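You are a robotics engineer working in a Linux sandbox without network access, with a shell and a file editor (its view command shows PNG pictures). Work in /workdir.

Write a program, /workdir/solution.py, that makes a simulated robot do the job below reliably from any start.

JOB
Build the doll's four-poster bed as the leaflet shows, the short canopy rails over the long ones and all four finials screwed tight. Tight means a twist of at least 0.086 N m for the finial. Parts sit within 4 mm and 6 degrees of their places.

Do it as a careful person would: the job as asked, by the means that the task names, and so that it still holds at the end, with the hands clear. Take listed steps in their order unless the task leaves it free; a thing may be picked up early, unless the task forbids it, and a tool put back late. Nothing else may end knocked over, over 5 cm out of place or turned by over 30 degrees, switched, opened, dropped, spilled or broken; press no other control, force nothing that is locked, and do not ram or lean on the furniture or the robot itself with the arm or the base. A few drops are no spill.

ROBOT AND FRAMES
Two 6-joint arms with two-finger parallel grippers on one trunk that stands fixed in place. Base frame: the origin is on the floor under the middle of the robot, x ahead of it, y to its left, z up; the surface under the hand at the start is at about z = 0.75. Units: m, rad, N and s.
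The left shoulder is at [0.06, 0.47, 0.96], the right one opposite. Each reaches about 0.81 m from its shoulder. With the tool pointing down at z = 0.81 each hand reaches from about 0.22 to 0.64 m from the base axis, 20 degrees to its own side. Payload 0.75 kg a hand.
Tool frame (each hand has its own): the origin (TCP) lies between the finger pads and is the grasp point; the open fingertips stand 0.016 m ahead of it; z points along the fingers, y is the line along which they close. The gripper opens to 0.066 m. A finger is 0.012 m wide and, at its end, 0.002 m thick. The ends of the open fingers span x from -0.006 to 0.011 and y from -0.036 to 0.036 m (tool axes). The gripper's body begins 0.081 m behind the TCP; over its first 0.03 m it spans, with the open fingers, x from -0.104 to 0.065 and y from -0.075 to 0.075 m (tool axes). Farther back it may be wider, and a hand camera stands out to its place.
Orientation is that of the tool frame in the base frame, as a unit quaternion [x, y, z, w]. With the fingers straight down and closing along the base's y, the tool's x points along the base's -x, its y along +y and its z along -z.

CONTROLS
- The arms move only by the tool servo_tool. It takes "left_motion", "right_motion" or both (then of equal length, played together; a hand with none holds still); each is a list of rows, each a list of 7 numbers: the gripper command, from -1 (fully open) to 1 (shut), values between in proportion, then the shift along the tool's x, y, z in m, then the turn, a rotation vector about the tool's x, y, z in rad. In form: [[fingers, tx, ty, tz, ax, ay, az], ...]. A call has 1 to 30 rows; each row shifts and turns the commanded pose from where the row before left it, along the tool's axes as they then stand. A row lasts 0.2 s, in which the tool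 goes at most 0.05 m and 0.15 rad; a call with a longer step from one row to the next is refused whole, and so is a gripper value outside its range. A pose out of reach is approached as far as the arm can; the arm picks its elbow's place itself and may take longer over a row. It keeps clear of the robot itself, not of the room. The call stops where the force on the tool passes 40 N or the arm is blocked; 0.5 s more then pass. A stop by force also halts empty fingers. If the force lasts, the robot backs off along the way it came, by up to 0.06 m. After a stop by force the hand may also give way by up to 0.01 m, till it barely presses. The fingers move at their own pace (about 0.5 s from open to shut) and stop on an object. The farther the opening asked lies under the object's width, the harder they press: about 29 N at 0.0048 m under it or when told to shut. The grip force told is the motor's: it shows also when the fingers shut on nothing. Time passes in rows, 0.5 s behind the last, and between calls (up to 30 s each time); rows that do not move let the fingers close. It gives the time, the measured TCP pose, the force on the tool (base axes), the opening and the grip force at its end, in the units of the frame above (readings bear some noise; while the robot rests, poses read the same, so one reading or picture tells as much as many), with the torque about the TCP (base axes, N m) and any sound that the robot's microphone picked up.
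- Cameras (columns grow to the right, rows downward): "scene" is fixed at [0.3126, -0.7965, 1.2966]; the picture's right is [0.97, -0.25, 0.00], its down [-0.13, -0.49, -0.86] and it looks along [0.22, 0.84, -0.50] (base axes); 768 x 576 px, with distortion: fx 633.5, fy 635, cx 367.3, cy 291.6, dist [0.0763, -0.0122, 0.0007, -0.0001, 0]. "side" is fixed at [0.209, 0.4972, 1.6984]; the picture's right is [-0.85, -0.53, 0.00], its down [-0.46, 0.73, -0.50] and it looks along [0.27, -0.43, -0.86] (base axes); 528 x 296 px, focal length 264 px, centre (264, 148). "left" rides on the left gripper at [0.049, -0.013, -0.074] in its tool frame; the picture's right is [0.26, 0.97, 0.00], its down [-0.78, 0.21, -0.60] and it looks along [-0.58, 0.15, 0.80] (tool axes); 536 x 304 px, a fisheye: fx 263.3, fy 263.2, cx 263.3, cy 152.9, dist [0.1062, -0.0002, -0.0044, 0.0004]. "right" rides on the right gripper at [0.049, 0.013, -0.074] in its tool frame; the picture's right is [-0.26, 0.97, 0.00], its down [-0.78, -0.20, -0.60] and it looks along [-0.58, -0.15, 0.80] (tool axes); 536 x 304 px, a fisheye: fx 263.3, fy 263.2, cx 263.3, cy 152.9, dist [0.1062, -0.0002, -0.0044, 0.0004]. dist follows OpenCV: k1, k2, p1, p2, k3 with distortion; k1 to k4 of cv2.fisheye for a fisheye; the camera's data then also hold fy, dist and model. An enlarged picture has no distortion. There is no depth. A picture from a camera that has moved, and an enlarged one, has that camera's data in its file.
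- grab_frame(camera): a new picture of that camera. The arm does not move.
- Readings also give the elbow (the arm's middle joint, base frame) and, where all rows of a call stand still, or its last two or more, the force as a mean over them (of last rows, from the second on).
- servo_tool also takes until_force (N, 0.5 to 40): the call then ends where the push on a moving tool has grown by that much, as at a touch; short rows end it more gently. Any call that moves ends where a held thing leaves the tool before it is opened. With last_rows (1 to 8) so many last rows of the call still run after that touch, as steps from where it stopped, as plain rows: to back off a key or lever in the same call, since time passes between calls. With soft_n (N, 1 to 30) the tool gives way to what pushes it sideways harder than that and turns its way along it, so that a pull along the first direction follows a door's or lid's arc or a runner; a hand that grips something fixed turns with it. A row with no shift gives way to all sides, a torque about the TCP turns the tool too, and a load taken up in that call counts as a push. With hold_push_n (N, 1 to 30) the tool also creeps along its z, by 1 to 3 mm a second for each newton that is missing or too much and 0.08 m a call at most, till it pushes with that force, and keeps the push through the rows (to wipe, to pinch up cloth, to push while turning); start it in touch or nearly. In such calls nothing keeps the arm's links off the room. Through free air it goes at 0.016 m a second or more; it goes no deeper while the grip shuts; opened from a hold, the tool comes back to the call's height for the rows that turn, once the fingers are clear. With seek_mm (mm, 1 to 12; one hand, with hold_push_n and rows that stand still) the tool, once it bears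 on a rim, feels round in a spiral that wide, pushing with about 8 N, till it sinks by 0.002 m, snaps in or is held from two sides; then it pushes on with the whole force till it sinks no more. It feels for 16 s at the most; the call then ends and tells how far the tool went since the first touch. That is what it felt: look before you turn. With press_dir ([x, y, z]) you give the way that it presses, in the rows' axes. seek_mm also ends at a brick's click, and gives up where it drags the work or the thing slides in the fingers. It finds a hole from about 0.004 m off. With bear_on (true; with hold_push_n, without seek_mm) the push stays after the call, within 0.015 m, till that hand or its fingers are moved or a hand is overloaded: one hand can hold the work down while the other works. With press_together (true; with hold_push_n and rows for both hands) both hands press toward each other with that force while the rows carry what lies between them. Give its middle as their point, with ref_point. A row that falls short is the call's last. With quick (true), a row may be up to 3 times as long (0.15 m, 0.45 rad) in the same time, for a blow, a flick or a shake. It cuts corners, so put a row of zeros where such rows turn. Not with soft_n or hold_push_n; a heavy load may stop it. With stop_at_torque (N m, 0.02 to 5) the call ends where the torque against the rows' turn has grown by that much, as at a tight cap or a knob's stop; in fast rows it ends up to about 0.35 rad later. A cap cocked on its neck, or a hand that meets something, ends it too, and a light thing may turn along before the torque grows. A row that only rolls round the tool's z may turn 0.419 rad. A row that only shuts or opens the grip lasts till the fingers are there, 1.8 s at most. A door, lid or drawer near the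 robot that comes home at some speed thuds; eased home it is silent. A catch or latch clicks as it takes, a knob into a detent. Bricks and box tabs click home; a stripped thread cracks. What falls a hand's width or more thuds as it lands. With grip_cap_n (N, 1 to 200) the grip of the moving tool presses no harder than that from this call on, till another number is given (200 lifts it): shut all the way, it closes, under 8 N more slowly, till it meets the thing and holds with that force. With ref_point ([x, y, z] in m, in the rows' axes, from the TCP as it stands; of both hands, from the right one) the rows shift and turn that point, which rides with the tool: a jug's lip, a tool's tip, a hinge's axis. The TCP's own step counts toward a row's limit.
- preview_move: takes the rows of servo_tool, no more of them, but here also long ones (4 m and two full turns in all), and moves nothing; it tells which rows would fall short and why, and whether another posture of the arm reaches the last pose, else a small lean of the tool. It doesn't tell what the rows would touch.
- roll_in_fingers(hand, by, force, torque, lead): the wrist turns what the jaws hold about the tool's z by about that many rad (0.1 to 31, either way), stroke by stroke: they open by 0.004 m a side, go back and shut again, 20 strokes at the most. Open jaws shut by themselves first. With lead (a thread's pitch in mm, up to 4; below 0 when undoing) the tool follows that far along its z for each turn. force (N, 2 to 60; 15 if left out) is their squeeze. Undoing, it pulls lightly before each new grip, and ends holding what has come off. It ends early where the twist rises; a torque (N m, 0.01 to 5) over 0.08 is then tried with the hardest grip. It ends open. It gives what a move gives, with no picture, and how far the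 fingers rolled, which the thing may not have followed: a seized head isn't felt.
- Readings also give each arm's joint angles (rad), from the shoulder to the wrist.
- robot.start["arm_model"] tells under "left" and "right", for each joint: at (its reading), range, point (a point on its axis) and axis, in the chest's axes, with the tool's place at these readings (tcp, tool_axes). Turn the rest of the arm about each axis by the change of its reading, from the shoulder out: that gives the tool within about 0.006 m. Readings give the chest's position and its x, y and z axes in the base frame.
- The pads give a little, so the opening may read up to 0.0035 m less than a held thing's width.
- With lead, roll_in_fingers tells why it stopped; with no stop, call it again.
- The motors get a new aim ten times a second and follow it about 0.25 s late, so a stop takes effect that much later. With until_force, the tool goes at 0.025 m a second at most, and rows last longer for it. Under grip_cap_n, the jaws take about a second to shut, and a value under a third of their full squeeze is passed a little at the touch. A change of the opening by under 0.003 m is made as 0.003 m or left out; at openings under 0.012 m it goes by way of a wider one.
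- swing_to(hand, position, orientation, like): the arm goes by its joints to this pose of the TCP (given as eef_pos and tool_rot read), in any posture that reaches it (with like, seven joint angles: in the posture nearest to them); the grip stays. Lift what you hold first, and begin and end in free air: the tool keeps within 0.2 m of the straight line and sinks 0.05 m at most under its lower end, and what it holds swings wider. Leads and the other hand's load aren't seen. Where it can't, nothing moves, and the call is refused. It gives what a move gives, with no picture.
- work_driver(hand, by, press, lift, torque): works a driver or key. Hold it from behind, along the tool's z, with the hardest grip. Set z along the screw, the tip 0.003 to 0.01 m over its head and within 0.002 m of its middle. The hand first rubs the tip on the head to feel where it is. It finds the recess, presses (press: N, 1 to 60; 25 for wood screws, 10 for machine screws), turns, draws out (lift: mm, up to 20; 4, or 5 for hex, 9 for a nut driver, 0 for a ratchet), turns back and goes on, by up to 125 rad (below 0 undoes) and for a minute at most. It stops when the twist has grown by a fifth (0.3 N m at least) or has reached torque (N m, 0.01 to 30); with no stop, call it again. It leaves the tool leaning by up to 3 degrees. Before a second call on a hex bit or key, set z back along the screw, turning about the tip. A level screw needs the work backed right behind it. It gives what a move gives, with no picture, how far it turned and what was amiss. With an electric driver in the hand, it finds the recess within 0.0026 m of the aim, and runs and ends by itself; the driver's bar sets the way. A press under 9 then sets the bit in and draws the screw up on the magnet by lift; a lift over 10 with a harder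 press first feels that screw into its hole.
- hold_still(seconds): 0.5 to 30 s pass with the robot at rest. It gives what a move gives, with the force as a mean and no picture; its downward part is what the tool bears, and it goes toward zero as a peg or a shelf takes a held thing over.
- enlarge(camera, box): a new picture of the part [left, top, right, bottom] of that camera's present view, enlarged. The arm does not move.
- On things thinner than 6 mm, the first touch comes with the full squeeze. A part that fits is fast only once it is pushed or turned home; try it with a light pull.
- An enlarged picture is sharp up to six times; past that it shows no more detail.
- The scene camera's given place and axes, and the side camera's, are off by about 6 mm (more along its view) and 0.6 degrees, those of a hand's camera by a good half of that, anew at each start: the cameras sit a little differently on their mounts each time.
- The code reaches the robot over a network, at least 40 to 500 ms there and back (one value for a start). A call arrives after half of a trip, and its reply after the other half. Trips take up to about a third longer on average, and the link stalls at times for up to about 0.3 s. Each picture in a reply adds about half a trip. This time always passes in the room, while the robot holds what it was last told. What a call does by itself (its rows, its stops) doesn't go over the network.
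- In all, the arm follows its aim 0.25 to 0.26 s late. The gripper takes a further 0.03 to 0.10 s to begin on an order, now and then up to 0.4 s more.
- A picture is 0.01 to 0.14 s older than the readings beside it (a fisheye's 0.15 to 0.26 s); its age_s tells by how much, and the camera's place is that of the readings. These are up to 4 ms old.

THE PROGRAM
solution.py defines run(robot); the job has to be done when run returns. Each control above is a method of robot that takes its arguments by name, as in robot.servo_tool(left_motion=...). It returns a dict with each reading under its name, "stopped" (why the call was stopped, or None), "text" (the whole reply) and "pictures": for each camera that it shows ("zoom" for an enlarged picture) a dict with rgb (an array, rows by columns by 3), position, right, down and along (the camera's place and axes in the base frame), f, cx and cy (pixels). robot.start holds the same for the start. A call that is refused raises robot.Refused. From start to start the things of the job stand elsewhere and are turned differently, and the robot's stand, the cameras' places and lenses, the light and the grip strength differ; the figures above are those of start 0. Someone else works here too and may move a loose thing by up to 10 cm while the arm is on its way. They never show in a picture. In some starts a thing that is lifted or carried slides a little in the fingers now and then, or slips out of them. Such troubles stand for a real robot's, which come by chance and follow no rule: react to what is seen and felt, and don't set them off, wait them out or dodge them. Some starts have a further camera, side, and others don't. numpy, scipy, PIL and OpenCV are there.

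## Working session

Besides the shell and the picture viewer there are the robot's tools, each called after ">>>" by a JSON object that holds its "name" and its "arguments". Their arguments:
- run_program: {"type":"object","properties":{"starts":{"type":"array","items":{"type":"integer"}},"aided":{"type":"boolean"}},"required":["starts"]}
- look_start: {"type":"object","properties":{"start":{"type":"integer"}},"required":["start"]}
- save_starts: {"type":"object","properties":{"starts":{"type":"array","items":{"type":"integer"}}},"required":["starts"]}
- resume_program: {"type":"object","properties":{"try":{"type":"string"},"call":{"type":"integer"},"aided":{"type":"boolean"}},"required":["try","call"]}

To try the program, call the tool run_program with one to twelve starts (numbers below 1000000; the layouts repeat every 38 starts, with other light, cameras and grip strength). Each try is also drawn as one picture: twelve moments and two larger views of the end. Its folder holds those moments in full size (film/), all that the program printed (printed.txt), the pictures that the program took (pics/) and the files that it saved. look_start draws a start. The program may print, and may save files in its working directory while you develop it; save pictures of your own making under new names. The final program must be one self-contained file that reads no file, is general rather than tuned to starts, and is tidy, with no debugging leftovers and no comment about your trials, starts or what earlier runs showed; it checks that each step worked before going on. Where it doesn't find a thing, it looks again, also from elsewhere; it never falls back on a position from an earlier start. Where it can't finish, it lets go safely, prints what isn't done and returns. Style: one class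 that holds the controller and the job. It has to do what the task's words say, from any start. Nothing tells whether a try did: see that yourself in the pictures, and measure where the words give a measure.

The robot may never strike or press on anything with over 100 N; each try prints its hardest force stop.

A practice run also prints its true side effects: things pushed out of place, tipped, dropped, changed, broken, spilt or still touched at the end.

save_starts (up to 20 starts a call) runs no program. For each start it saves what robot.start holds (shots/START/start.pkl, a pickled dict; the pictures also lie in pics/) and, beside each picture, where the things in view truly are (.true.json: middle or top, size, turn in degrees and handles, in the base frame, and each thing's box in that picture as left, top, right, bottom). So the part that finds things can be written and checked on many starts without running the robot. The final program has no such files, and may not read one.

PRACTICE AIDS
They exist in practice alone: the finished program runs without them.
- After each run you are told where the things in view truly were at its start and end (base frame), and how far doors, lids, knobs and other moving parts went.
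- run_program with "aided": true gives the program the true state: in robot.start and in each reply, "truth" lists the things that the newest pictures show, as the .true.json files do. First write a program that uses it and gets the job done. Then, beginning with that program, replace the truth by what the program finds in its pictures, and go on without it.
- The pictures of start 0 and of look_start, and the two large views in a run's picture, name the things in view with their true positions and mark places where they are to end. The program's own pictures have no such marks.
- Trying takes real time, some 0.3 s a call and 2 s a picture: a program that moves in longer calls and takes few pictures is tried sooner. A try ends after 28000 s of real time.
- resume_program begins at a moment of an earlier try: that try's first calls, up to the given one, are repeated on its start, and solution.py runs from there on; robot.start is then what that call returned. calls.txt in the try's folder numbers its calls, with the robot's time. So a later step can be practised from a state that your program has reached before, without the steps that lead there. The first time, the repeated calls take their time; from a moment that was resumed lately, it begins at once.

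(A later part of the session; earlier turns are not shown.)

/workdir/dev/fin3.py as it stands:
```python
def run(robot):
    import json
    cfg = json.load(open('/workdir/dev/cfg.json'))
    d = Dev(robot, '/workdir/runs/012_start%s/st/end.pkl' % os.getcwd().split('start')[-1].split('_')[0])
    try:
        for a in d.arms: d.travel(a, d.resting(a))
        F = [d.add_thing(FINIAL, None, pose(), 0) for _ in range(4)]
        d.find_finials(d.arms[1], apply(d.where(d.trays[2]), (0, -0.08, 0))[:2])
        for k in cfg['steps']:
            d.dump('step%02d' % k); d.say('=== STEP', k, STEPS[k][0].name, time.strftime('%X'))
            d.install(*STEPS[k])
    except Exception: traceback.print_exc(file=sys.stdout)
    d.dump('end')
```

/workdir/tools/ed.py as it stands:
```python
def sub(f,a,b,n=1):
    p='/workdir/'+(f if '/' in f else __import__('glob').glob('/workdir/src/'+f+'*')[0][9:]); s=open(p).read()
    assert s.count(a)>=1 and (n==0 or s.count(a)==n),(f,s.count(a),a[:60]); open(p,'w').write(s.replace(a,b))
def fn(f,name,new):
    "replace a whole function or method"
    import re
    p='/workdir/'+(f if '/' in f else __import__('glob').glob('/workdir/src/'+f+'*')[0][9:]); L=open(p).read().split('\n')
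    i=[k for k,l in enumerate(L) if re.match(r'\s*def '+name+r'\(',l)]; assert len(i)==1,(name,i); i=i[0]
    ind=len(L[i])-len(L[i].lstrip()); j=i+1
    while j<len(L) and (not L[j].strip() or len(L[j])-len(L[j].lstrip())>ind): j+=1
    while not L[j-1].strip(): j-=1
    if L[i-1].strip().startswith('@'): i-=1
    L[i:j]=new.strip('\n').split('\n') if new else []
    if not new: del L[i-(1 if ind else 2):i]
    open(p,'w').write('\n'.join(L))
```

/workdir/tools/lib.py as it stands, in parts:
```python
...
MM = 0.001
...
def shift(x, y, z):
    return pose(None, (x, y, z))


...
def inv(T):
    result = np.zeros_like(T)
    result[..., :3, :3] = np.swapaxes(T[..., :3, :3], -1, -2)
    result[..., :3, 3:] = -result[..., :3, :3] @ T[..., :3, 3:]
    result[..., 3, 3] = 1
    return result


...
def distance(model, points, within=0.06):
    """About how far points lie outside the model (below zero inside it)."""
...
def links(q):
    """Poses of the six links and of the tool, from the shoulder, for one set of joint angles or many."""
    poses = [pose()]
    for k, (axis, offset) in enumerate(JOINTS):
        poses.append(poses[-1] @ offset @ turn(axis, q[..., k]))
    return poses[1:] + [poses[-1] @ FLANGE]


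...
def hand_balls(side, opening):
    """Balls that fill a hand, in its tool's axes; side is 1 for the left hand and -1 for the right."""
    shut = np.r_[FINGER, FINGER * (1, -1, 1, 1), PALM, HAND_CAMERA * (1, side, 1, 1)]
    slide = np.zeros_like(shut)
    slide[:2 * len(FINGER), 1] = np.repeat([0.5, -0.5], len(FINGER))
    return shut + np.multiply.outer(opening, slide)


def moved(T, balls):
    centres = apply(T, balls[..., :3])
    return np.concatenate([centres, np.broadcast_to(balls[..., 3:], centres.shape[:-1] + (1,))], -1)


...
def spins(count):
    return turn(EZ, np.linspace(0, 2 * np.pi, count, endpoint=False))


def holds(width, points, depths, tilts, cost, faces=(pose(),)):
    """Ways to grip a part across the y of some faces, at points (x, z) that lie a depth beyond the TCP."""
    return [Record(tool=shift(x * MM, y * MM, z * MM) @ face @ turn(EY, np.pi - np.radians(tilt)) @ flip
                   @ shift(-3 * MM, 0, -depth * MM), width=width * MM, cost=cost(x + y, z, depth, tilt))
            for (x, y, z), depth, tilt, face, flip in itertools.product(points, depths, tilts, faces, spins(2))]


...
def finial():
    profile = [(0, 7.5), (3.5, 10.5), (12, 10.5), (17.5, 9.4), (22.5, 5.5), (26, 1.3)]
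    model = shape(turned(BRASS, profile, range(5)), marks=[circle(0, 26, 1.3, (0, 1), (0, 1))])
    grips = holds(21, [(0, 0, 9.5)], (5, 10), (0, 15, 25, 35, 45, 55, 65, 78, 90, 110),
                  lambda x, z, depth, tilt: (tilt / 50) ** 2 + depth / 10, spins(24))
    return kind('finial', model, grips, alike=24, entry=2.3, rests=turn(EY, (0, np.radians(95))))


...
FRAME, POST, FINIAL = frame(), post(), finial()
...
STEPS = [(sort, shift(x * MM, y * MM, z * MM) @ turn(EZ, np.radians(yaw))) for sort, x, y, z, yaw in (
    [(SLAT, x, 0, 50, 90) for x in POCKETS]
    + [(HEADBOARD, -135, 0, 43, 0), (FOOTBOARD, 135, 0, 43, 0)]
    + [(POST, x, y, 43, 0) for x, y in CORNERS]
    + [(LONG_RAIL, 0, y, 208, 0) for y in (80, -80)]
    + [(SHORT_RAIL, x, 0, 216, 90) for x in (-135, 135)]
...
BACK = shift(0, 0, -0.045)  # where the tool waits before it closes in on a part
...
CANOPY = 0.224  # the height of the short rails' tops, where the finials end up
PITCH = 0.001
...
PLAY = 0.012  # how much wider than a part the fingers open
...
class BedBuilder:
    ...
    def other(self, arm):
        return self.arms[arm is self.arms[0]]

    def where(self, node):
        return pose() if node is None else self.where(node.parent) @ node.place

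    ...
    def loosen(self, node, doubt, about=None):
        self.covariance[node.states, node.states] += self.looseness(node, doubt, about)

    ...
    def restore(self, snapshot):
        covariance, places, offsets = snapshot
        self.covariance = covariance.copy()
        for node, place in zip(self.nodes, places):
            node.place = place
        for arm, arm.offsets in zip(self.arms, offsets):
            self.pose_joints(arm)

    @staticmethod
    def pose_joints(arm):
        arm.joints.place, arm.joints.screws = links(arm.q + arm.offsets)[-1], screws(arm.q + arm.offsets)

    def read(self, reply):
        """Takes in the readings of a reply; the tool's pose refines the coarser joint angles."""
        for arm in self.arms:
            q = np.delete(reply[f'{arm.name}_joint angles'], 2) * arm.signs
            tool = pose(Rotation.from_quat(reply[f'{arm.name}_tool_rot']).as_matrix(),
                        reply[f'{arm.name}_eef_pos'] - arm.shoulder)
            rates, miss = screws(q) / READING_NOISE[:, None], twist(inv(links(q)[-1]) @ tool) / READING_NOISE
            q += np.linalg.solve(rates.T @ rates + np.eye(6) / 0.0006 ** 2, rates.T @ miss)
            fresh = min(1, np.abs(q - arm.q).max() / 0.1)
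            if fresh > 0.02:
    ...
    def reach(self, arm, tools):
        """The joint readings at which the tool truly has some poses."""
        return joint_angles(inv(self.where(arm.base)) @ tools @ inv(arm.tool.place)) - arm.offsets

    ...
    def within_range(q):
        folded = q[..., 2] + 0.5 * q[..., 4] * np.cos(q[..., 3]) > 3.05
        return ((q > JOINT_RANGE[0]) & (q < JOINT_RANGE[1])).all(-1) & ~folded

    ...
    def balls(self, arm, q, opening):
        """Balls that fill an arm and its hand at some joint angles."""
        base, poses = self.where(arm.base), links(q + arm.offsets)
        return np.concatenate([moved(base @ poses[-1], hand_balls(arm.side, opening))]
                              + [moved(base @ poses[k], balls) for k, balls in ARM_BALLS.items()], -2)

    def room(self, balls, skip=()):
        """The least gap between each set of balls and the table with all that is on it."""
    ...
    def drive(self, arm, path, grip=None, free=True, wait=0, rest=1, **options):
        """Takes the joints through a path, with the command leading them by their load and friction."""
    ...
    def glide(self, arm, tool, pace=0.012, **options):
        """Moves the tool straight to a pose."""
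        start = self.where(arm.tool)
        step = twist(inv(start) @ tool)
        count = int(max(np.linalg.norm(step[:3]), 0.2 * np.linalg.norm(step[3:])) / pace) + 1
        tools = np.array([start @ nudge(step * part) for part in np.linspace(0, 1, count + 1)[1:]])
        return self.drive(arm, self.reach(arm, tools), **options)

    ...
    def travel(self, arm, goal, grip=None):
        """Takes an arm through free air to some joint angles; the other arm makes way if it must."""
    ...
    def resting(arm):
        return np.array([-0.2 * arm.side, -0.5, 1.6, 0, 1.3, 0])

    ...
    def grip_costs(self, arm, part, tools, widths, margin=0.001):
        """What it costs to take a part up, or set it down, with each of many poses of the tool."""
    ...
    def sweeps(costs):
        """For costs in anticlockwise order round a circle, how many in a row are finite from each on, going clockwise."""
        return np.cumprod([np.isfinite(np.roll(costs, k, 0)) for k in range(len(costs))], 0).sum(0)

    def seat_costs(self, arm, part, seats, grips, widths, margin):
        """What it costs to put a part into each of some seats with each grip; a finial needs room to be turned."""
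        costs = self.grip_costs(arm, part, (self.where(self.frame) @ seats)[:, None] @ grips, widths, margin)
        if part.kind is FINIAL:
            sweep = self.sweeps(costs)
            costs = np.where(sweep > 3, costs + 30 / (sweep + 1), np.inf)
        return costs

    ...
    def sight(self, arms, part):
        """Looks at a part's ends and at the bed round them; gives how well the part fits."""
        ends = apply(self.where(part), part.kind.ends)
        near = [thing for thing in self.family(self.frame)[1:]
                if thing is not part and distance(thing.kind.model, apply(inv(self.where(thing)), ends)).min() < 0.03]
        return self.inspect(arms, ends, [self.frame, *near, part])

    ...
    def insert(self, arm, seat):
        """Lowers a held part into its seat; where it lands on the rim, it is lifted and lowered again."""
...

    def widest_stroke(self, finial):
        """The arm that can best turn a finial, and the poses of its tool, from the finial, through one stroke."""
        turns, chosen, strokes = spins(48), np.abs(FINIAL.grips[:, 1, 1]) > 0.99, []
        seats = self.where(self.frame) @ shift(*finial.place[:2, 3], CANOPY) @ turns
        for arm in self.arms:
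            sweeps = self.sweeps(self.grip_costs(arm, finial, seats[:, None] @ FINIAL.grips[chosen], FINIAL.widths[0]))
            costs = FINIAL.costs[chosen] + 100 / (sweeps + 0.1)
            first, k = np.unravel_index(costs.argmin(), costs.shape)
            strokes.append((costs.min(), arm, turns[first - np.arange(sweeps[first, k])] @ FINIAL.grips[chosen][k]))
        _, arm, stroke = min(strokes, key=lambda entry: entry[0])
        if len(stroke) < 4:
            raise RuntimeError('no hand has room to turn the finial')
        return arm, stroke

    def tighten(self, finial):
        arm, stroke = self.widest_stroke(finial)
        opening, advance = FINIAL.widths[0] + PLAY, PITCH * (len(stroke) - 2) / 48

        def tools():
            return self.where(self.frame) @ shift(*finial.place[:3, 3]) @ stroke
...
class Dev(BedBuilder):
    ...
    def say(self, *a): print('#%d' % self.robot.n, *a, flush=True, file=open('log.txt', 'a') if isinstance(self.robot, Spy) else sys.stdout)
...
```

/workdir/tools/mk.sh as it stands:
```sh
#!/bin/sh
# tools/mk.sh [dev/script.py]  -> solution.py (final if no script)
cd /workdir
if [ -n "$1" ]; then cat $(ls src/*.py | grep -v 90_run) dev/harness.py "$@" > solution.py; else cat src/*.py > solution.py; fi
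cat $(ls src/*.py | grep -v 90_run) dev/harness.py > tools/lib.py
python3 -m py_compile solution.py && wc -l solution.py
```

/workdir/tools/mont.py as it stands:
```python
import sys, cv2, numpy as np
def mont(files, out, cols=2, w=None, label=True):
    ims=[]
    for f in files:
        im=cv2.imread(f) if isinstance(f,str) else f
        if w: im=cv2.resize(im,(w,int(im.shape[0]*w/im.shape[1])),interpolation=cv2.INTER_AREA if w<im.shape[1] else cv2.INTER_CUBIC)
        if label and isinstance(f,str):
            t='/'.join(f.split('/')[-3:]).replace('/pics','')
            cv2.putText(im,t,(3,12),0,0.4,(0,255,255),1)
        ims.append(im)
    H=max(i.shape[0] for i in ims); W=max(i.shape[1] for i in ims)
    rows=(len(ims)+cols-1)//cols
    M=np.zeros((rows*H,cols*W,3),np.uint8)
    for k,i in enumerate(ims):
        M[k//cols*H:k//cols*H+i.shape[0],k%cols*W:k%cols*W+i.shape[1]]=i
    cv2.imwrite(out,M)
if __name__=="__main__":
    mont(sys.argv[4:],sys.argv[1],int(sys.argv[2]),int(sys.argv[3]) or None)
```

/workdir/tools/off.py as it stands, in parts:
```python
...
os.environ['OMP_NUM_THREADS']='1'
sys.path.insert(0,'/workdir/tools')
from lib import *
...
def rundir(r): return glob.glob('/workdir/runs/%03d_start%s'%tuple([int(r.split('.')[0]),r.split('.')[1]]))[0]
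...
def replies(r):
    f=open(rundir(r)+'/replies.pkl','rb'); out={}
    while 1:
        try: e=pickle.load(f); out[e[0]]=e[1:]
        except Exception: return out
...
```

```bash
cd /workdir && cat > tmp/t.py <<'EOF'
import sys; sys.path.insert(0,'/workdir/tools')
from off import *
R=replies(sys.argv[1])
for n,(name,k,r) in R.items():
    if r.get('truth') and n>36:
        T=r['truth']; f=[t for t in T if t['name']=='finial']
        if not f: continue
        p=min([t for t in T if t['name']=='bedpost'],key=lambda t:np.linalg.norm(np.subtract(t['centre'][:2],f[0]['centre'][:2])))
        print(n,name[:3],f[0]['centre'],f[0]['yaw'],p['centre'],p['yaw'])
print(f[0]); print(R[125][2]['text'])
EOF
python3 tmp/t.py 17.0
```

```text
37 ser [0.428, -0.079, 0.993] -65.0 [0.428, -0.079, 0.887] -5.0
38 enl [0.428, -0.079, 0.993] -65.0 [0.428, -0.079, 0.887] -5.0
39 enl [0.428, -0.079, 0.993] -65.0 [0.428, -0.079, 0.887] -5.0
40 ser [0.428, -0.079, 0.993] -65.0 [0.428, -0.079, 0.887] -5.0
41 ser [0.428, -0.079, 0.993] -65.0 [0.428, -0.079, 0.887] -5.0
42 enl [0.428, -0.079, 0.993] -65.0 [0.428, -0.079, 0.887] -5.0
43 ser [0.428, -0.079, 0.993] -65.0 [0.428, -0.079, 0.887] -5.0
44 ser [0.429, -0.079, 0.993] 116.0 [0.428, -0.079, 0.888] -7.0
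45 ser [0.428, -0.079, 0.992] 117.0 [0.428, -0.079, 0.888] -6.0
46 enl [0.428, -0.079, 0.992] 117.0 [0.428, -0.079, 0.888] -6.0
47 ser [0.428, -0.079, 0.992] -61.0 [0.428, -0.079, 0.888] -8.0
48 ser [0.428, -0.08, 0.992] -61.0 [0.428, -0.08, 0.887] -7.0
49 enl [0.428, -0.08, 0.992] -61.0 [0.428, -0.08, 0.887] -7.0
50 ser [0.426, -0.078, 0.992] 120.0 [0.427, -0.079, 0.888] -7.0
51 ser [0.428, -0.08, 0.991] 120.0 [0.428, -0.08, 0.887] -7.0
52 enl [0.428, -0.08, 0.991] 120.0 [0.428, -0.08, 0.887] -7.0
53 ser [0.426, -0.079, 0.991] -59.0 [0.427, -0.08, 0.888] -8.0
54 ser [0.428, -0.08, 0.991] -59.0 [0.428, -0.08, 0.887] -7.0
55 enl [0.428, -0.08, 0.991] -59.0 [0.428, -0.08, 0.887] -7.0
56 ser [0.428, -0.08, 0.99] 121.0 [0.428, -0.08, 0.888] -8.0
57 ser [0.428, -0.08, 0.99] 121.0 [0.428, -0.08, 0.887] -8.0
58 enl [0.428, -0.08, 0.99] 121.0 [0.428, -0.08, 0.887] -8.0
59 ser [0.428, -0.079, 0.99] -59.0 [0.428, -0.079, 0.888] -8.0
60 ser [0.428, -0.08, 0.99] -59.0 [0.428, -0.08, 0.887] -7.0
61 enl [0.428, -0.08, 0.99] -59.0 [0.428, -0.08, 0.887] -7.0
62 ser [0.427, -0.08, 0.989] 121.0 [0.427, -0.08, 0.888] -8.0
63 ser [0.428, -0.08, 0.989] 121.0 [0.428, -0.08, 0.887] -8.0
64 enl [0.428, -0.08, 0.989] 121.0 [0.428, -0.08, 0.887] -8.0
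65 ser [0.428, -0.079, 0.99] -59.0 [0.428, -0.08, 0.889] -8.0
66 ser [0.428, -0.08, 0.989] -58.0 [0.428, -0.08, 0.887] -7.0
67 enl [0.428, -0.08, 0.989] -58.0 [0.428, -0.08, 0.887] -7.0
68 ser [0.427, -0.08, 0.988] 122.0 [0.427, -0.08, 0.888] -8.0
69 ser [0.428, -0.08, 0.988] 122.0 [0.428, -0.08, 0.887] -7.0
70 enl [0.428, -0.08, 0.988] 122.0 [0.428, -0.08, 0.887] -7.0
71 ser [0.427, -0.08, 0.988] -58.0 [0.427, -0.08, 0.888] -8.0
72 ser [0.428, -0.08, 0.988] -58.0 [0.428, -0.08, 0.887] -7.0
73 enl [0.428, -0.08, 0.988] -58.0 [0.428, -0.08, 0.887] -7.0
74 ser [0.428, -0.079, 0.987] 122.0 [0.428, -0.079, 0.888] -8.0
75 ser [0.428, -0.08, 0.987] 122.0 [0.428, -0.08, 0.887] -8.0
76 enl [0.428, -0.08, 0.987] 122.0 [0.428, -0.08, 0.887] -8.0
77 ser [0.427, -0.08, 0.987] -58.0 [0.427, -0.08, 0.888] -8.0
78 ser [0.428, -0.08, 0.987] -58.0 [0.428, -0.08, 0.887] -8.0
79 enl [0.428, -0.08, 0.987] -58.0 [0.428, -0.08, 0.887] -8.0
80 ser [0.427, -0.079, 0.987] -67.0 [0.427, -0.079, 0.888] -8.0
81 ser [0.427, -0.079, 0.987] -67.0 [0.427, -0.079, 0.888] -8.0
82 enl [0.427, -0.079, 0.987] -67.0 [0.427, -0.079, 0.888] -8.0
83 ser [0.426, -0.08, 0.987] -69.0 [0.427, -0.079, 0.888] -8.0
84 ser [0.427, -0.078, 0.987] -68.0 [0.427, -0.078, 0.887] -8.0
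85 enl [0.427, -0.078, 0.987] -68.0 [0.427, -0.078, 0.887] -8.0
86 ser [0.426, -0.078, 0.987] -139.0 [0.426, -0.078, 0.888] -8.0
87 ser [0.427, -0.078, 0.987] -138.0 [0.427, -0.078, 0.888] -7.0
88 enl [0.427, -0.078, 0.987] -138.0 [0.427, -0.078, 0.888] -7.0
89 ser [0.426, -0.078, 0.987] -138.0 [0.427, -0.078, 0.888] -7.0
90 ser [0.427, -0.077, 0.987] -138.0 [0.427, -0.078, 0.888] -7.0
91 ser [0.427, -0.077, 0.987] -138.0 [0.427, -0.078, 0.888] -7.0
92 enl [0.427, -0.077, 0.987] -138.0 [0.427, -0.078, 0.888] -7.0
93 ser [0.427, -0.078, 0.987] -138.0 [0.427, -0.078, 0.888] -7.0
94 ser [0.426, -0.078, 0.987] -139.0 [0.427, -0.078, 0.888] -7.0
95 enl [0.426, -0.078, 0.987] -138.0 [0.427, -0.078, 0.888] -7.0
96 ser [0.427, -0.078, 0.987] -138.0 [0.427, -0.078, 0.888] -7.0
97 enl [0.427, -0.078, 0.987] -138.0 [0.427, -0.078, 0.888] -7.0
98 ser [0.427, -0.078, 0.987] -138.0 [0.427, -0.078, 0.888] -7.0
99 ser [0.426, -0.078, 0.987] -139.0 [0.426, -0.078, 0.888] -7.0
100 ser [0.426, -0.078, 0.987] -139.0 [0.427, -0.078, 0.888] -8.0
101 enl [0.426, -0.078, 0.987] -139.0 [0.427, -0.078, 0.888] -8.0
102 ser [0.426, -0.078, 0.987] -152.0 [0.426, -0.078, 0.888] -8.0
103 ser [0.426, -0.078, 0.987] -167.0 [0.427, -0.078, 0.888] -8.0
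104 enl [0.426, -0.078, 0.987] -167.0 [0.427, -0.078, 0.888] -8.0
105 ser [0.427, -0.078, 0.987] -165.0 [0.427, -0.078, 0.888] -7.0
106 enl [0.427, -0.078, 0.987] -165.0 [0.427, -0.078, 0.888] -7.0
107 ser [0.428, -0.078, 0.988] -165.0 [0.427, -0.078, 0.888] -6.0
108 ser [0.427, -0.078, 0.987] -168.0 [0.427, -0.078, 0.888] -8.0
109 ser [0.426, -0.078, 0.987] 178.0 [0.427, -0.078, 0.888] -8.0
110 enl [0.426, -0.078, 0.987] 178.0 [0.427, -0.078, 0.888] -8.0
111 ser [0.426, -0.079, 0.987] 166.0 [0.427, -0.078, 0.888] -8.0
112 ser [0.426, -0.078, 0.987] 166.0 [0.426, -0.078, 0.888] -8.0
113 enl [0.426, -0.078, 0.987] 166.0 [0.426, -0.078, 0.888] -8.0
114 ser [0.427, -0.078, 0.987] 167.0 [0.427, -0.078, 0.888] -7.0
115 enl [0.427, -0.078, 0.987] 167.0 [0.427, -0.078, 0.888] -7.0
116 ser [0.426, -0.077, 0.989] 167.0 [0.427, -0.077, 0.89] -7.0
117 ser [0.427, -0.077, 0.989] 153.0 [0.427, -0.077, 0.89] -8.0
118 ser [0.427, -0.077, 0.988] 138.0 [0.427, -0.077, 0.889] -8.0
119 enl [0.427, -0.077, 0.988] 138.0 [0.427, -0.077, 0.889] -8.0
120 ser [0.427, -0.077, 0.988] 127.0 [0.427, -0.077, 0.889] -8.0
121 ser [0.426, -0.079, 0.988] 126.0 [0.427, -0.078, 0.889] -8.0
122 enl [0.426, -0.079, 0.988] 126.0 [0.427, -0.078, 0.889] -8.0
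123 ser [0.427, -0.078, 0.987] 127.0 [0.427, -0.078, 0.888] -7.0
124 enl [0.427, -0.078, 0.987] 127.0 [0.427, -0.078, 0.888] -7.0
125 ser [0.426, -0.077, 0.988] 127.0 [0.427, -0.077, 0.888] -7.0
126 ser [0.426, -0.077, 0.987] 119.0 [0.427, -0.077, 0.888] -9.0
127 ser [0.427, -0.077, 0.987] 104.0 [0.427, -0.077, 0.888] -9.0
128 enl [0.427, -0.077, 0.987] 104.0 [0.427, -0.077, 0.888] -9.0
129 ser [0.427, -0.077, 0.987] 91.0 [0.427, -0.077, 0.888] -9.0
130 ser [0.426, -0.078, 0.987] 89.0 [0.426, -0.077, 0.888] -8.0
131 enl [0.426, -0.078, 0.987] 89.0 [0.426, -0.077, 0.888] -8.0
132 ser [0.426, -0.077, 0.987] 90.0 [0.427, -0.077, 0.888] -8.0
133 enl [0.426, -0.077, 0.987] 90.0 [0.427, -0.077, 0.888] -8.0
134 ser [0.426, -0.077, 0.987] 90.0 [0.427, -0.077, 0.888] -8.0
{'name': 'finial', 'centre': [0.426, -0.077, 0.987], 'size': [0.021, 0.021, 0.026], 'yaw': 90.0, 'tilt': 0, 'foot_top_z': [0.974, 1.0]}
clock: 1521.3
left_eef_pos: [0.364, 0.4092, 1.2401]
left_tool_rot: [0.093, 0.928, -0.037, 0.358]
left_contact_force: [5.7, -2.0, 4.9]
left_mean force: [5.39, -2.21, 4.64]
left_ft_torque: [-0.1, -0.23, 0.01]
left_opening: 0.0659
left_grip_force: 0.1
left_joint angles: [0.192, -0.499, 0.0, 1.599, 0.007, 1.307, -0.007]
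left_elbow: [-0.0299, 0.487, 1.2519]
right_eef_pos: [0.4252, -0.0762, 0.9952]
right_tool_rot: [0.924, -0.355, -0.13, -0.058]
right_contact_force: [-16.9, -15.3, -4.1]
right_mean force: [-16.43, -15.16, -3.03]
right_ft_torque: [0.35, -0.24, -0.05]
right_opening: 0.0196
right_grip_force: 28.9
right_joint angles: [0.719, 0.707, 0.0, 0.737, 0.286, 1.71, -1.651]
right_elbow: [0.2411, -0.3121, 1.1492]
right joints allow a turn about the tool's z of: [4.712, -1.396]
chest position: [0.0001, 0.0, 0.9601]
chest axes: [[1.0, 0.0, 0.0], [0.0, 1.0, 0.0], [0.0, 0.0, 1.0]]
```

```bash
cd /workdir && python3 - <<'EOF'
import sys; sys.path.insert(0,'tools')
from ed import *
sub('77',"FINIAL.widths[0]))\n            costs","FINIAL.widths[0], -2 * MM))\n            costs")
EOF
cat > dev/fin4.py <<'EOF'
def tighten(self, finial):
    arm, stroke = self.widest_stroke(finial)
    opening, advance = FINIAL.widths[0] + PLAY, PITCH * (len(stroke) - 2) / 48
    tools = lambda: self.where(self.frame) @ shift(*finial.place[:3, 3]) @ stroke
    def tell(t, look=True):
        r = self.robot.last
        t = t + ' tz %.3f open %.1f gf %.1f yaw %.0f lag %.1f' % (np.array(r[arm.name + '_ft_torque']) @ links(arm.q)[-1][:3, 2], arm.opening * 1e3, r[arm.name + '_grip_force'], np.degrees(np.arctan2(*self.where(arm.tool)[1::-1, 1])), (arm.aim - arm.q)[5] * 1e3)
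        if look:
            self.loosen(finial, (0.5, 0.5, 0.2, 5, 5, 0)); self.sight([arm], finial)
        self.say(t, [(t['centre'][2], t['yaw']) for t in self.robot.truth if t['name'] in ('finial', 'doll bed frame')])
    self.travel(self.other(arm), self.resting(self.other(arm)))
    self.travel(arm, self.reach(arm, tools()[0] @ BACK), opening)
    self.sight([arm], finial)
    self.glide(arm, tools()[0], pace=0.008)
    self.say('stroke', arm.name, len(stroke), np.degrees(np.arccos(-stroke[0][2, 2])))
    for k in range(9):
        q = self.reach(arm, tools())
        if k < 5:
            self.drive(arm, q[::2], 0, free=False, wait=1, rest=2, grip_cap_n=6); tell('run', False)
        else:
            self.drive(arm, q[:1], 0, free=False, wait=1, rest=2, grip_cap_n=200); tell('grip', False)
            n = 6 if k == 5 else 3
            for j in range(1, len(q), n):
                self.drive(arm, q[j:j + n], 0, free=False, rest=0); tell('full', False)
                if self.robot.truth[0]['yaw'] < -101: return
        self.drive(arm, q[::-2], opening, wait=1, grip_cap_n=200)
        finial.place = shift(0, 0, max(-advance, CANOPY - finial.place[2, 3])) @ finial.place
        tell('  back')
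    self.glide(arm, self.where(arm.tool) @ BACK)
Dev.tighten = tighten
EOF
echo '{"steps":[17]}' > dev/cfg.json; tools/mk.sh dev/fin4.py dev/fin3.py
```

```text
1723 solution.py
```

>>> {"name": "resume_program", "arguments": {"try": "012_start0", "call": 654, "aided": true}}

```text
start 0: the program ran to its end; ended at 1356 s after 103 calls; force stops 0; side effects: none; picture: runs/018_start0/film.png
truly, at the start (base frame, m): doll bed frame middle [0.512, 0.051, 0.78], turned -94.0 degrees; bed slat middle [0.326, 0.361, 0.771], turned -94.0 degrees; bed slat middle [0.384, 0.357, 0.771], turned -94.0 degrees; bed slat middle [0.442, 0.353, 0.771], turned -94.0 degrees; bed slat middle [0.5, 0.349, 0.771], turned -94.0 degrees; doll bed headboard middle [0.45, -0.21, 0.811], turned -90.0 degrees; doll bed footboard middle [0.45, -0.3, 0.793], turned -90.0 degrees; bedpost middle [0.585, -0.171, 0.853], turned -90.0 degrees; bedpost middle [0.585, -0.227, 0.853], turned -90.0 degrees; bedpost middle [0.585, -0.283, 0.853], turned -90.0 degrees; bedpost middle [0.585, -0.339, 0.853], turned -90.0 degrees; long canopy rail middle [0.305, 0.044, 0.77], turned -94.0 degrees; short canopy rail middle [0.556, 0.345, 0.77], turned -94.0 degrees; long canopy rail middle [0.356, 0.04, 0.77], turned -94.0 degrees; short canopy rail middle [0.61, 0.341, 0.77], turned -94.0 degrees; finial middle [0.335, -0.171, 0.771], turned -90.0 degrees
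truly, at the end (base frame, m): doll bed frame middle [0.517, 0.049, 0.78], turned -94.0 degrees; bed slat middle [0.515, 0.02, 0.805], turned 176.0 degrees; bed slat middle [0.524, 0.135, 0.805], turned -4.0 degrees; bed slat middle [0.519, 0.078, 0.805], turned -4.0 degrees; bed slat middle [0.511, -0.037, 0.805], turned -4.0 degrees; doll bed headboard middle [0.528, 0.183, 0.845], turned 86.0 degrees; doll bed footboard middle [0.507, -0.086, 0.827], turned -94.0 degrees; bedpost middle [0.427, -0.08, 0.887], turned -7.0 degrees; bedpost middle [0.587, -0.091, 0.887], turned -94.0 degrees; bedpost middle [0.448, 0.19, 0.887], turned -94.0 degrees; bedpost middle [0.607, 0.177, 0.887], turned -4.0 degrees; long canopy rail middle [0.437, 0.055, 0.962], turned -94.0 degrees; short canopy rail middle [0.527, 0.183, 0.97], turned -4.0 degrees; long canopy rail middle [0.598, 0.043, 0.962], turned -94.0 degrees; short canopy rail middle [0.507, -0.085, 0.97], turned 176.0 degrees; finial middle [0.427, -0.08, 0.988], turned 122.0 degrees
```

```bash
cd /workdir; cat runs/018_start0/printed.txt | tail; grep -v -E "trk |see " runs/018_start0/log.txt | cut -c1-220 | sed 's/  */ /g' | tail -80
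```

```text
#13 === STEP 17 finial 08:11:44
#13 pick right 29 (0,-3,19 t15 w21)
#18 clasp right opening 20.0 of 21.0
#32 lower -3 [ 0.2 -0.1 4.4] -> [-0.8 -0.6 0.2] sd [2.2 2.4 2.2] aside [0.]
#38 lower -3 [-0.8 -0.6 0.2] -> [ 0.2 -0.3 -0.1] sd [2.3 1.8 2.7] aside [0.]
#47 stroke right 25 15.000000000000018
#48 run tz -0.038 open 19.7 gf 5.2 yaw 48 lag 1.3 [(0.78, -94.0), (0.993, 117.0)]
#50 back tz 0.041 open 32.8 gf 0.1 yaw -132 lag -5.3 [(0.78, -94.0), (0.992, 118.0)]
#51 run tz -0.038 open 19.7 gf 5.7 yaw 48 lag 2.8 [(0.78, -94.0), (0.992, -61.0)]
#53 back tz 0.021 open 32.8 gf 0.2 yaw -132 lag -2.4 [(0.78, -94.0), (0.992, -61.0)]
#54 run tz -0.087 open 20.0 gf 5.3 yaw 48 lag 1.3 [(0.78, -94.0), (0.993, 123.0)]
#56 back tz 0.092 open 33.0 gf 0.1 yaw -132 lag -2.2 [(0.78, -94.0), (0.991, 124.0)]
#57 run tz -0.014 open 20.0 gf 6.2 yaw 48 lag 2.4 [(0.78, -94.0), (0.991, -57.0)]
#59 back tz 0.050 open 33.0 gf 0.0 yaw -132 lag -2.0 [(0.78, -94.0), (0.991, -57.0)]
#60 run tz 0.011 open 19.9 gf 5.3 yaw 48 lag 0.7 [(0.78, -94.0), (0.992, 122.0)]
#62 back tz 0.052 open 32.9 gf 0.0 yaw -132 lag -6.4 [(0.78, -94.0), (0.99, 124.0)]
#63 grip tz 0.010 open 19.5 gf 29.2 yaw -132 lag -2.6 [(0.78, -94.0), (0.99, 124.0)]
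#64 full tz -0.013 open 19.5 gf 28.7 yaw -177 lag 2.0 [(0.78, -94.0), (0.99, 78.0)]
#65 full tz -0.026 open 19.3 gf 29.2 yaw 138 lag 7.1 [(0.78, -94.0), (0.99, 33.0)]
#66 full tz -0.043 open 19.3 gf 28.3 yaw 93 lag 10.3 [(0.78, -94.0), (0.99, -12.0)]
#67 full tz -0.047 open 19.3 gf 29.4 yaw 48 lag 2.4 [(0.78, -94.0), (0.99, -57.0)]
#69 back tz 0.047 open 33.3 gf 0.0 yaw -132 lag -3.4 [(0.78, -94.0), (0.99, -57.0)]
#70 grip tz 0.030 open 19.3 gf 29.2 yaw -132 lag -2.2 [(0.78, -94.0), (0.99, -57.0)]
#71 full tz -0.052 open 19.3 gf 29.3 yaw -154 lag 12.2 [(0.78, -94.0), (0.99, -79.0)]
#72 full tz -0.039 open 19.3 gf 29.1 yaw -177 lag 6.7 [(0.78, -94.0), (0.99, -102.0)]
#73 full tz -0.027 open 19.3 gf 29.0 yaw 161 lag 5.8 [(0.78, -94.0), (0.99, -125.0)]
#74 full tz -0.027 open 19.3 gf 28.6 yaw 138 lag 14.2 [(0.78, -94.0), (0.99, -147.0)]
#75 full tz -0.027 open 19.3 gf 29.1 yaw 116 lag 9.1 [(0.78, -94.0), (0.99, -170.0)]
#76 full tz -0.074 open 19.3 gf 28.9 yaw 93 lag 7.1 [(0.78, -94.0), (0.99, 168.0)]
#77 full tz 0.005 open 19.3 gf 28.9 yaw 71 lag 5.1 [(0.78, -94.0), (0.99, 145.0)]
#78 full tz -0.033 open 19.3 gf 28.9 yaw 48 lag 2.2 [(0.78, -94.0), (0.989, 122.0)]
#80 back tz 0.039 open 33.3 gf 0.1 yaw -132 lag -7.0 [(0.78, -94.0), (0.989, 122.0)]
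#81 grip tz 0.057 open 19.3 gf 28.8 yaw -132 lag -3.3 [(0.78, -94.0), (0.989, 123.0)]
#82 full tz 0.003 open 19.3 gf 29.1 yaw -154 lag 6.7 [(0.78, -94.0), (0.989, 100.0)]
#83 full tz -0.001 open 19.3 gf 29.5 yaw -177 lag 8.9 [(0.78, -94.0), (0.989, 78.0)]
#84 full tz -0.045 open 19.3 gf 29.1 yaw 161 lag 11.8 [(0.78, -94.0), (0.989, 55.0)]
#85 full tz -0.042 open 19.3 gf 29.2 yaw 138 lag 12.3 [(0.78, -94.0), (0.989, 33.0)]
#86 full tz 0.001 open 19.3 gf 28.6 yaw 116 lag 5.1 [(0.78, -94.0), (0.989, 10.0)]
#87 full tz -0.048 open 19.3 gf 29.0 yaw 93 lag 9.2 [(0.78, -94.0), (0.989, -12.0)]
#88 full tz -0.021 open 19.3 gf 28.7 yaw 71 lag 7.6 [(0.78, -94.0), (0.989, -35.0)]
#89 full tz -0.028 open 19.3 gf 29.3 yaw 48 lag 1.6 [(0.78, -94.0), (0.989, -58.0)]
#91 back tz 0.041 open 33.3 gf 0.0 yaw -132 lag -1.8 [(0.78, -94.0), (0.989, -58.0)]
#92 grip tz -0.007 open 19.3 gf 29.2 yaw -132 lag -1.7 [(0.78, -94.0), (0.989, -58.0)]
#93 full tz -0.075 open 19.3 gf 29.0 yaw -154 lag 8.0 [(0.78, -94.0), (0.989, -80.0)]
#94 full tz -0.036 open 19.3 gf 28.9 yaw -177 lag 10.7 [(0.78, -94.0), (0.989, -103.0)]
#95 full tz 0.016 open 19.3 gf 29.2 yaw 161 lag 6.2 [(0.78, -94.0), (0.989, -126.0)]
#96 full tz -0.048 open 19.3 gf 29.1 yaw 138 lag 8.1 [(0.78, -94.0), (0.989, -148.0)]
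#97 full tz 0.030 open 19.2 gf 29.2 yaw 116 lag 6.0 [(0.78, -94.0), (0.989, -171.0)]
#98 full tz 0.024 open 19.2 gf 29.0 yaw 93 lag 1.8 [(0.78, -94.0), (0.989, 166.0)]
#99 full tz -0.014 open 19.2 gf 29.0 yaw 71 lag 4.4 [(0.78, -94.0), (0.989, 144.0)]
#100 full tz 0.013 open 19.2 gf 29.2 yaw 48 lag 5.3 [(0.78, -94.0), (0.989, 121.0)]
#102 LOST short rail 20 q0.47 r102:179/0.47 h3 [-0. 0. 0. 0. 0. 0.] 0.47 0.55 0.55
#102 back tz 0.003 open 33.2 gf 0.0 yaw -132 lag 1.1 [(0.78, -94.0), (0.988, 122.0)]
#103 DONE [ -0.1 -0.1 -4.4 -40.3 -17.1 -0.9]
```

```bash
cd /workdir && cat > tmp/t2.py <<'EOF'
import sys; sys.path.insert(0,'/workdir/tools')
from off import *
d=Dev(None,rundir('18.0')+'/st/end.pkl'); f=[t for t in d.things if t.kind is FINIAL and t.parent is d.frame][0]
print(sorted({(round(np.degrees(np.arccos(-g[2,2]))),round((inv(g)@[0,0,.0095,1])[2]*1e3),round(g[2,0],1)) for g in FINIAL.grips}))
for side in (1,-1):
  for depth in (5,10):
    g=holds(21,[(0,0,9.5)],(depth,),(0,),lambda *a:0)[0]; b=moved(g.tool,hand_balls(side,g.width+16*MM)); print((distance(FINIAL.model,b[:,:3])-b[:,3]).min())
turns, chosen = spins(48), np.abs(FINIAL.grips[:, 1, 1]) > 0.99
seats = d.where(d.frame) @ shift(*f.place[:2, 3], CANOPY) @ turns; arm=d.arms[1]
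c=d.grip_costs(arm, f, seats[:, None] @ FINIAL.grips[chosen], FINIAL.widths[0],-2*MM)
for g,s,co in zip(FINIAL.grips[chosen],d.sweeps(c).max(0),FINIAL.costs[chosen]): 
    if s: print(round(np.degrees(np.arccos(-g[2,2]))),round((inv(g)@[0,0,.0095,1])[2]*1e3),s,end='; ')
g=FINIAL.grips[chosen][[k for k,g in enumerate(FINIAL.grips[chosen]) if g[2,2]<-.999][-1]]
q=d.reach(arm,seats@g); print(q[::6]*100); print(d.room(d.balls(arm,q,0.033),[f])*1e3)
q=d.reach(arm,seats@g@BACK); print(q[0]*100)
EOF
python3 tmp/t2.py
```

```text
[(0, 5, np.float64(-0.0)), (0, 10, np.float64(-0.0)), (15, 5, np.float64(-0.3)), (15, 5, np.float64(0.3)), (15, 10, np.float64(-0.3)), (15, 10, np.float64(0.3)), (25, 5, np.float64(-0.4)), (25, 5, np.float64(0.4)), (25, 10, np.float64(-0.4)), (25, 10, np.float64(0.4)), (35, 5, np.float64(-0.6)), (35, 5, np.float64(0.6)), (35, 10, np.float64(-0.6)), (35, 10, np.float64(0.6)), (45, 5, np.float64(-0.7)), (45, 5, np.float64(0.7)), (45, 10, np.float64(-0.7)), (45, 10, np.float64(0.7)), (55, 5, np.float64(-0.8)), (55, 5, np.float64(0.8)), (55, 10, np.float64(-0.8)), (55, 10, np.float64(0.8)), (65, 5, np.float64(-0.9)), (65, 5, np.float64(0.9)), (65, 10, np.float64(-0.9)), (65, 10, np.float64(0.9)), (78, 5, np.float64(-1.0)), (78, 5, np.float64(1.0)), (78, 10, np.float64(-1.0)), (78, 10, np.float64(1.0)), (90, 5, np.float64(-1.0)), (90, 5, np.float64(1.0)), (90, 10, np.float64(-1.0)), (90, 10, np.float64(1.0)), (110, 5, np.float64(-0.9)), (110, 5, np.float64(0.9)), (110, 10, np.float64(-0.9)), (110, 10, np.float64(0.9))]
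0.0075000000000000015
0.007500000000000002
0.0075000000000000015
0.007500000000000002
0 5 14; 0 5 14; 0 5 14; 0 5 14; 15 5 14; 15 5 11; 15 5 14; 15 5 11; 25 5 13; 25 5 11; 25 5 13; 25 5 11; 35 5 13; 35 5 12; 35 5 13; 35 5 12; 45 5 12; 45 5 12; 45 5 12; 45 5 12; 55 5 12; 55 5 12; 55 5 12; 55 5 12; 65 5 12; 65 5 11; 65 5 12; 65 5 11; 78 5 12; 78 5 12; 78 5 12; 78 5 12; 90 5 10; 90 5 9; 90 5 10; 90 5 9; 110 5 5; 110 5 4; 110 5 5; 110 5 4; 0 10 20; 0 10 20; 0 10 20; 0 10 20; 15 10 25; 15 10 11; 15 10 25; 15 10 11; 25 10 25; 25 10 12; 25 10 25; 25 10 12; 35 10 25; 35 10 12; 35 10 25; 35 10 12; 45 10 25; 45 10 12; 45 10 25; 45 10 12; 55 10 12; 55 10 12; 55 10 12; 55 10 12; 65 10 12; 65 10 12; 65 10 12; 65 10 12; 78 10 12; 78 10 12; 78 10 12; 78 10 12; 90 10 11; 90 10 10; 90 10 11; 90 10 10; 110 10 6; 110 10 5; 110 10 6; 110 10 5; [[  80.5   66.8   78.3    2.6  167.6  245.6]
 [  80.3   68.    76.2    2.6  168.5  166.9]
 [  80.5   69.4   73.7    2.6  169.6   88.4]
 [  80.8   70.1   72.5    2.6  170.2   10.3]
 [  81.2   69.7   73.2    2.6  169.8  -67.8]
 [  81.4   68.4   75.5    2.6  168.8 -146.2]
 [  81.3   67.1   77.8    2.6  167.8 -224.9]
 [  81.    66.5   79.     2.6  167.3 -303.8]]
[2.6 2.6 2.6 2.7 2.7 2.7 3.1 3.5 4.6 5.8 6.8 7.7 8.2 7.7 6.9 5.9 4.8 3.7 3.1 2.6 2.6 2.6 2.5 2.6 2.6 2.6 2.6 2.6 2.7 2.7 2.8 3.5 4.6 5.7 6.8 7.6 8.2 7.8 6.9 5.9 4.7 3.6 2.7 2.5 2.6 2.6 2.6 2.6]
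[ 80.5  74.4  49.1   2.6 189.2 245.7]
```

```bash
cd /workdir && python3 - <<'EOF'
import sys; sys.path.insert(0,'tools')
from ed import *
fn('77','widest_stroke','''
    def widest_stroke(self, finial):
        """The arm that can best turn a finial, and the poses of its tool, from the finial, through one stroke."""
        chosen, width, strokes = FINIAL.grips[:, 1, 1] > 0.99, FINIAL.widths[0], []
        grips = spins(48)[:, None] @ FINIAL.grips[chosen]
        tools = self.where(self.frame) @ shift(*finial.place[:2, 3], CANOPY) @ grips
        for arm in self.arms:
            q = self.reach(arm, np.array([tools, shift(0, 0, 0.008) @ tools]))
            free = self.within_range(q).all(0) & (q[0, ..., 4] > 0.35)
            free[free] = self.room(self.balls(arm, q[0][free], width + PLAY), [finial]) > 0
            sweeps = self.sweeps(free) * np.isfinite(self.grip_costs(arm, finial, tools, width, 0))
            costs = FINIAL.costs[chosen] + 100 / (sweeps + 0.1)
            first, k = np.unravel_index(costs.argmin(), costs.shape)
            strokes.append((costs.min(), arm, grips[first - np.arange(sweeps[first, k]), k]))
        _, arm, stroke = min(strokes, key=lambda entry: entry[0])
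        if len(stroke) < 4:
            raise RuntimeError('no hand has room to turn the finial')
        return arm, stroke
''')
fn('70','sweeps','''
    @staticmethod
    def sweeps(free):
        """For places in anticlockwise order round a circle, how many in a row are free from each on, going clockwise."""
        return np.cumprod([np.roll(free, k, 0) for k in range(len(free))], 0).sum(0)
''')
sub('70',"sweep = self.sweeps(costs)","sweep = self.sweeps(np.isfinite(costs))")
EOF
tools/mk.sh dev/fin4.py dev/fin3.py; cat > tmp/t2.py <<'EOF'
import sys; sys.path.insert(0,'/workdir/tools')
from off import *
d=Dev(None,rundir('18.0')+'/st/end.pkl'); f=[t for t in d.things if t.kind is FINIAL and t.parent is d.frame][0]
for k in (17,16,15,14):
    f.place=STEPS[k][1]; a,s=d.widest_stroke(f); print(a.name,len(s),np.degrees(np.arccos(-s[0][2,2])))
EOF
python3 tmp/t2.py
```

```text
1727 solution.py
right 45 0.0
right 15 45.00000000000001
left 45 0.0
left 18 45.00000000000001
```

>>> {"name": "resume_program", "arguments": {"try": "012_start0", "call": 654, "aided": true}}

```text
start 0: the program ran to its end; ended at 1393 s after 110 calls; force stops 0; side effects: none; picture: runs/019_start0/film.png
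truly, at the start (base frame, m): doll bed frame middle [0.512, 0.051, 0.78], turned -94.0 degrees; bed slat middle [0.326, 0.361, 0.771], turned -94.0 degrees; bed slat middle [0.384, 0.357, 0.771], turned -94.0 degrees; bed slat middle [0.442, 0.353, 0.771], turned -94.0 degrees; bed slat middle [0.5, 0.349, 0.771], turned -94.0 degrees; doll bed headboard middle [0.45, -0.21, 0.811], turned -90.0 degrees; doll bed footboard middle [0.45, -0.3, 0.793], turned -90.0 degrees; bedpost middle [0.585, -0.171, 0.853], turned -90.0 degrees; bedpost middle [0.585, -0.227, 0.853], turned -90.0 degrees; bedpost middle [0.585, -0.283, 0.853], turned -90.0 degrees; bedpost middle [0.585, -0.339, 0.853], turned -90.0 degrees; long canopy rail middle [0.305, 0.044, 0.77], turned -94.0 degrees; short canopy rail middle [0.556, 0.345, 0.77], turned -94.0 degrees; long canopy rail middle [0.356, 0.04, 0.77], turned -94.0 degrees; short canopy rail middle [0.61, 0.341, 0.77], turned -94.0 degrees; finial middle [0.335, -0.171, 0.771], turned -90.0 degrees
truly, at the end (base frame, m): doll bed frame middle [0.529, 0.047, 0.78], turned -93.0 degrees; bed slat middle [0.527, 0.018, 0.805], turned 177.0 degrees; bed slat middle [0.533, 0.133, 0.805], turned -3.0 degrees; bed slat middle [0.53, 0.076, 0.805], turned -3.0 degrees; bed slat middle [0.525, -0.04, 0.805], turned -3.0 degrees; doll bed headboard middle [0.536, 0.181, 0.846], turned 87.0 degrees; doll bed footboard middle [0.523, -0.088, 0.827], turned -93.0 degrees; bedpost middle [0.443, -0.084, 0.888], turned -5.0 degrees; bedpost middle [0.603, -0.093, 0.888], turned -93.0 degrees; bedpost middle [0.455, 0.185, 0.888], turned -93.0 degrees; bedpost middle [0.615, 0.177, 0.888], turned -3.0 degrees; long canopy rail middle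 [0.448, 0.051, 0.962], turned -92.0 degrees; short canopy rail middle [0.534, 0.181, 0.97], turned -3.0 degrees; long canopy rail middle [0.609, 0.042, 0.962], turned -92.0 degrees; short canopy rail middle [0.522, -0.089, 0.97], turned 176.0 degrees; finial middle [0.443, -0.084, 0.987], turned -84.0 degrees
  #110 STOPPED stopped in row 3 (right hand): the held thing left the tool; the commanded pose is now the measured one
Traceback (most recent call last):
  File "solution.py", line 1725, in run
    d.install(*STEPS[k])
    ~~~~~~~~~^^^^^^^^^^^
  File "solution.py", line 1678, in install
    super().install(sort, seat)
    ~~~~~~~~~~~~~~~^^^^^^^^^^^^
  File "solution.py", line 1583, in install
    self.tighten(part)
    ~~~~~~~~~~~~^^^^^^
  File "solution.py", line 1708, in tighten
    self.drive(arm, q[j:j + n], 0, free=False, rest=0); tell('full', False)
    ~~~~~~~~~~^^^^^^^^^^^^^^^^^^^^^^^^^^^^^^^^^^^^^^^^
  File "solution.py", line 1019, in drive
    reply = self.command(arm, aims + aims[-1:] * rest, grip, **options)
  File "solution.py", line 1007, in command
    raise RuntimeError(f'the {arm.name} arm fell short: {reply["stopped"] or "out of reach"}')
RuntimeError: the right arm fell short: stopped in row 3 (right hand): the held thing left the tool; the commanded pose is now the measured one
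```

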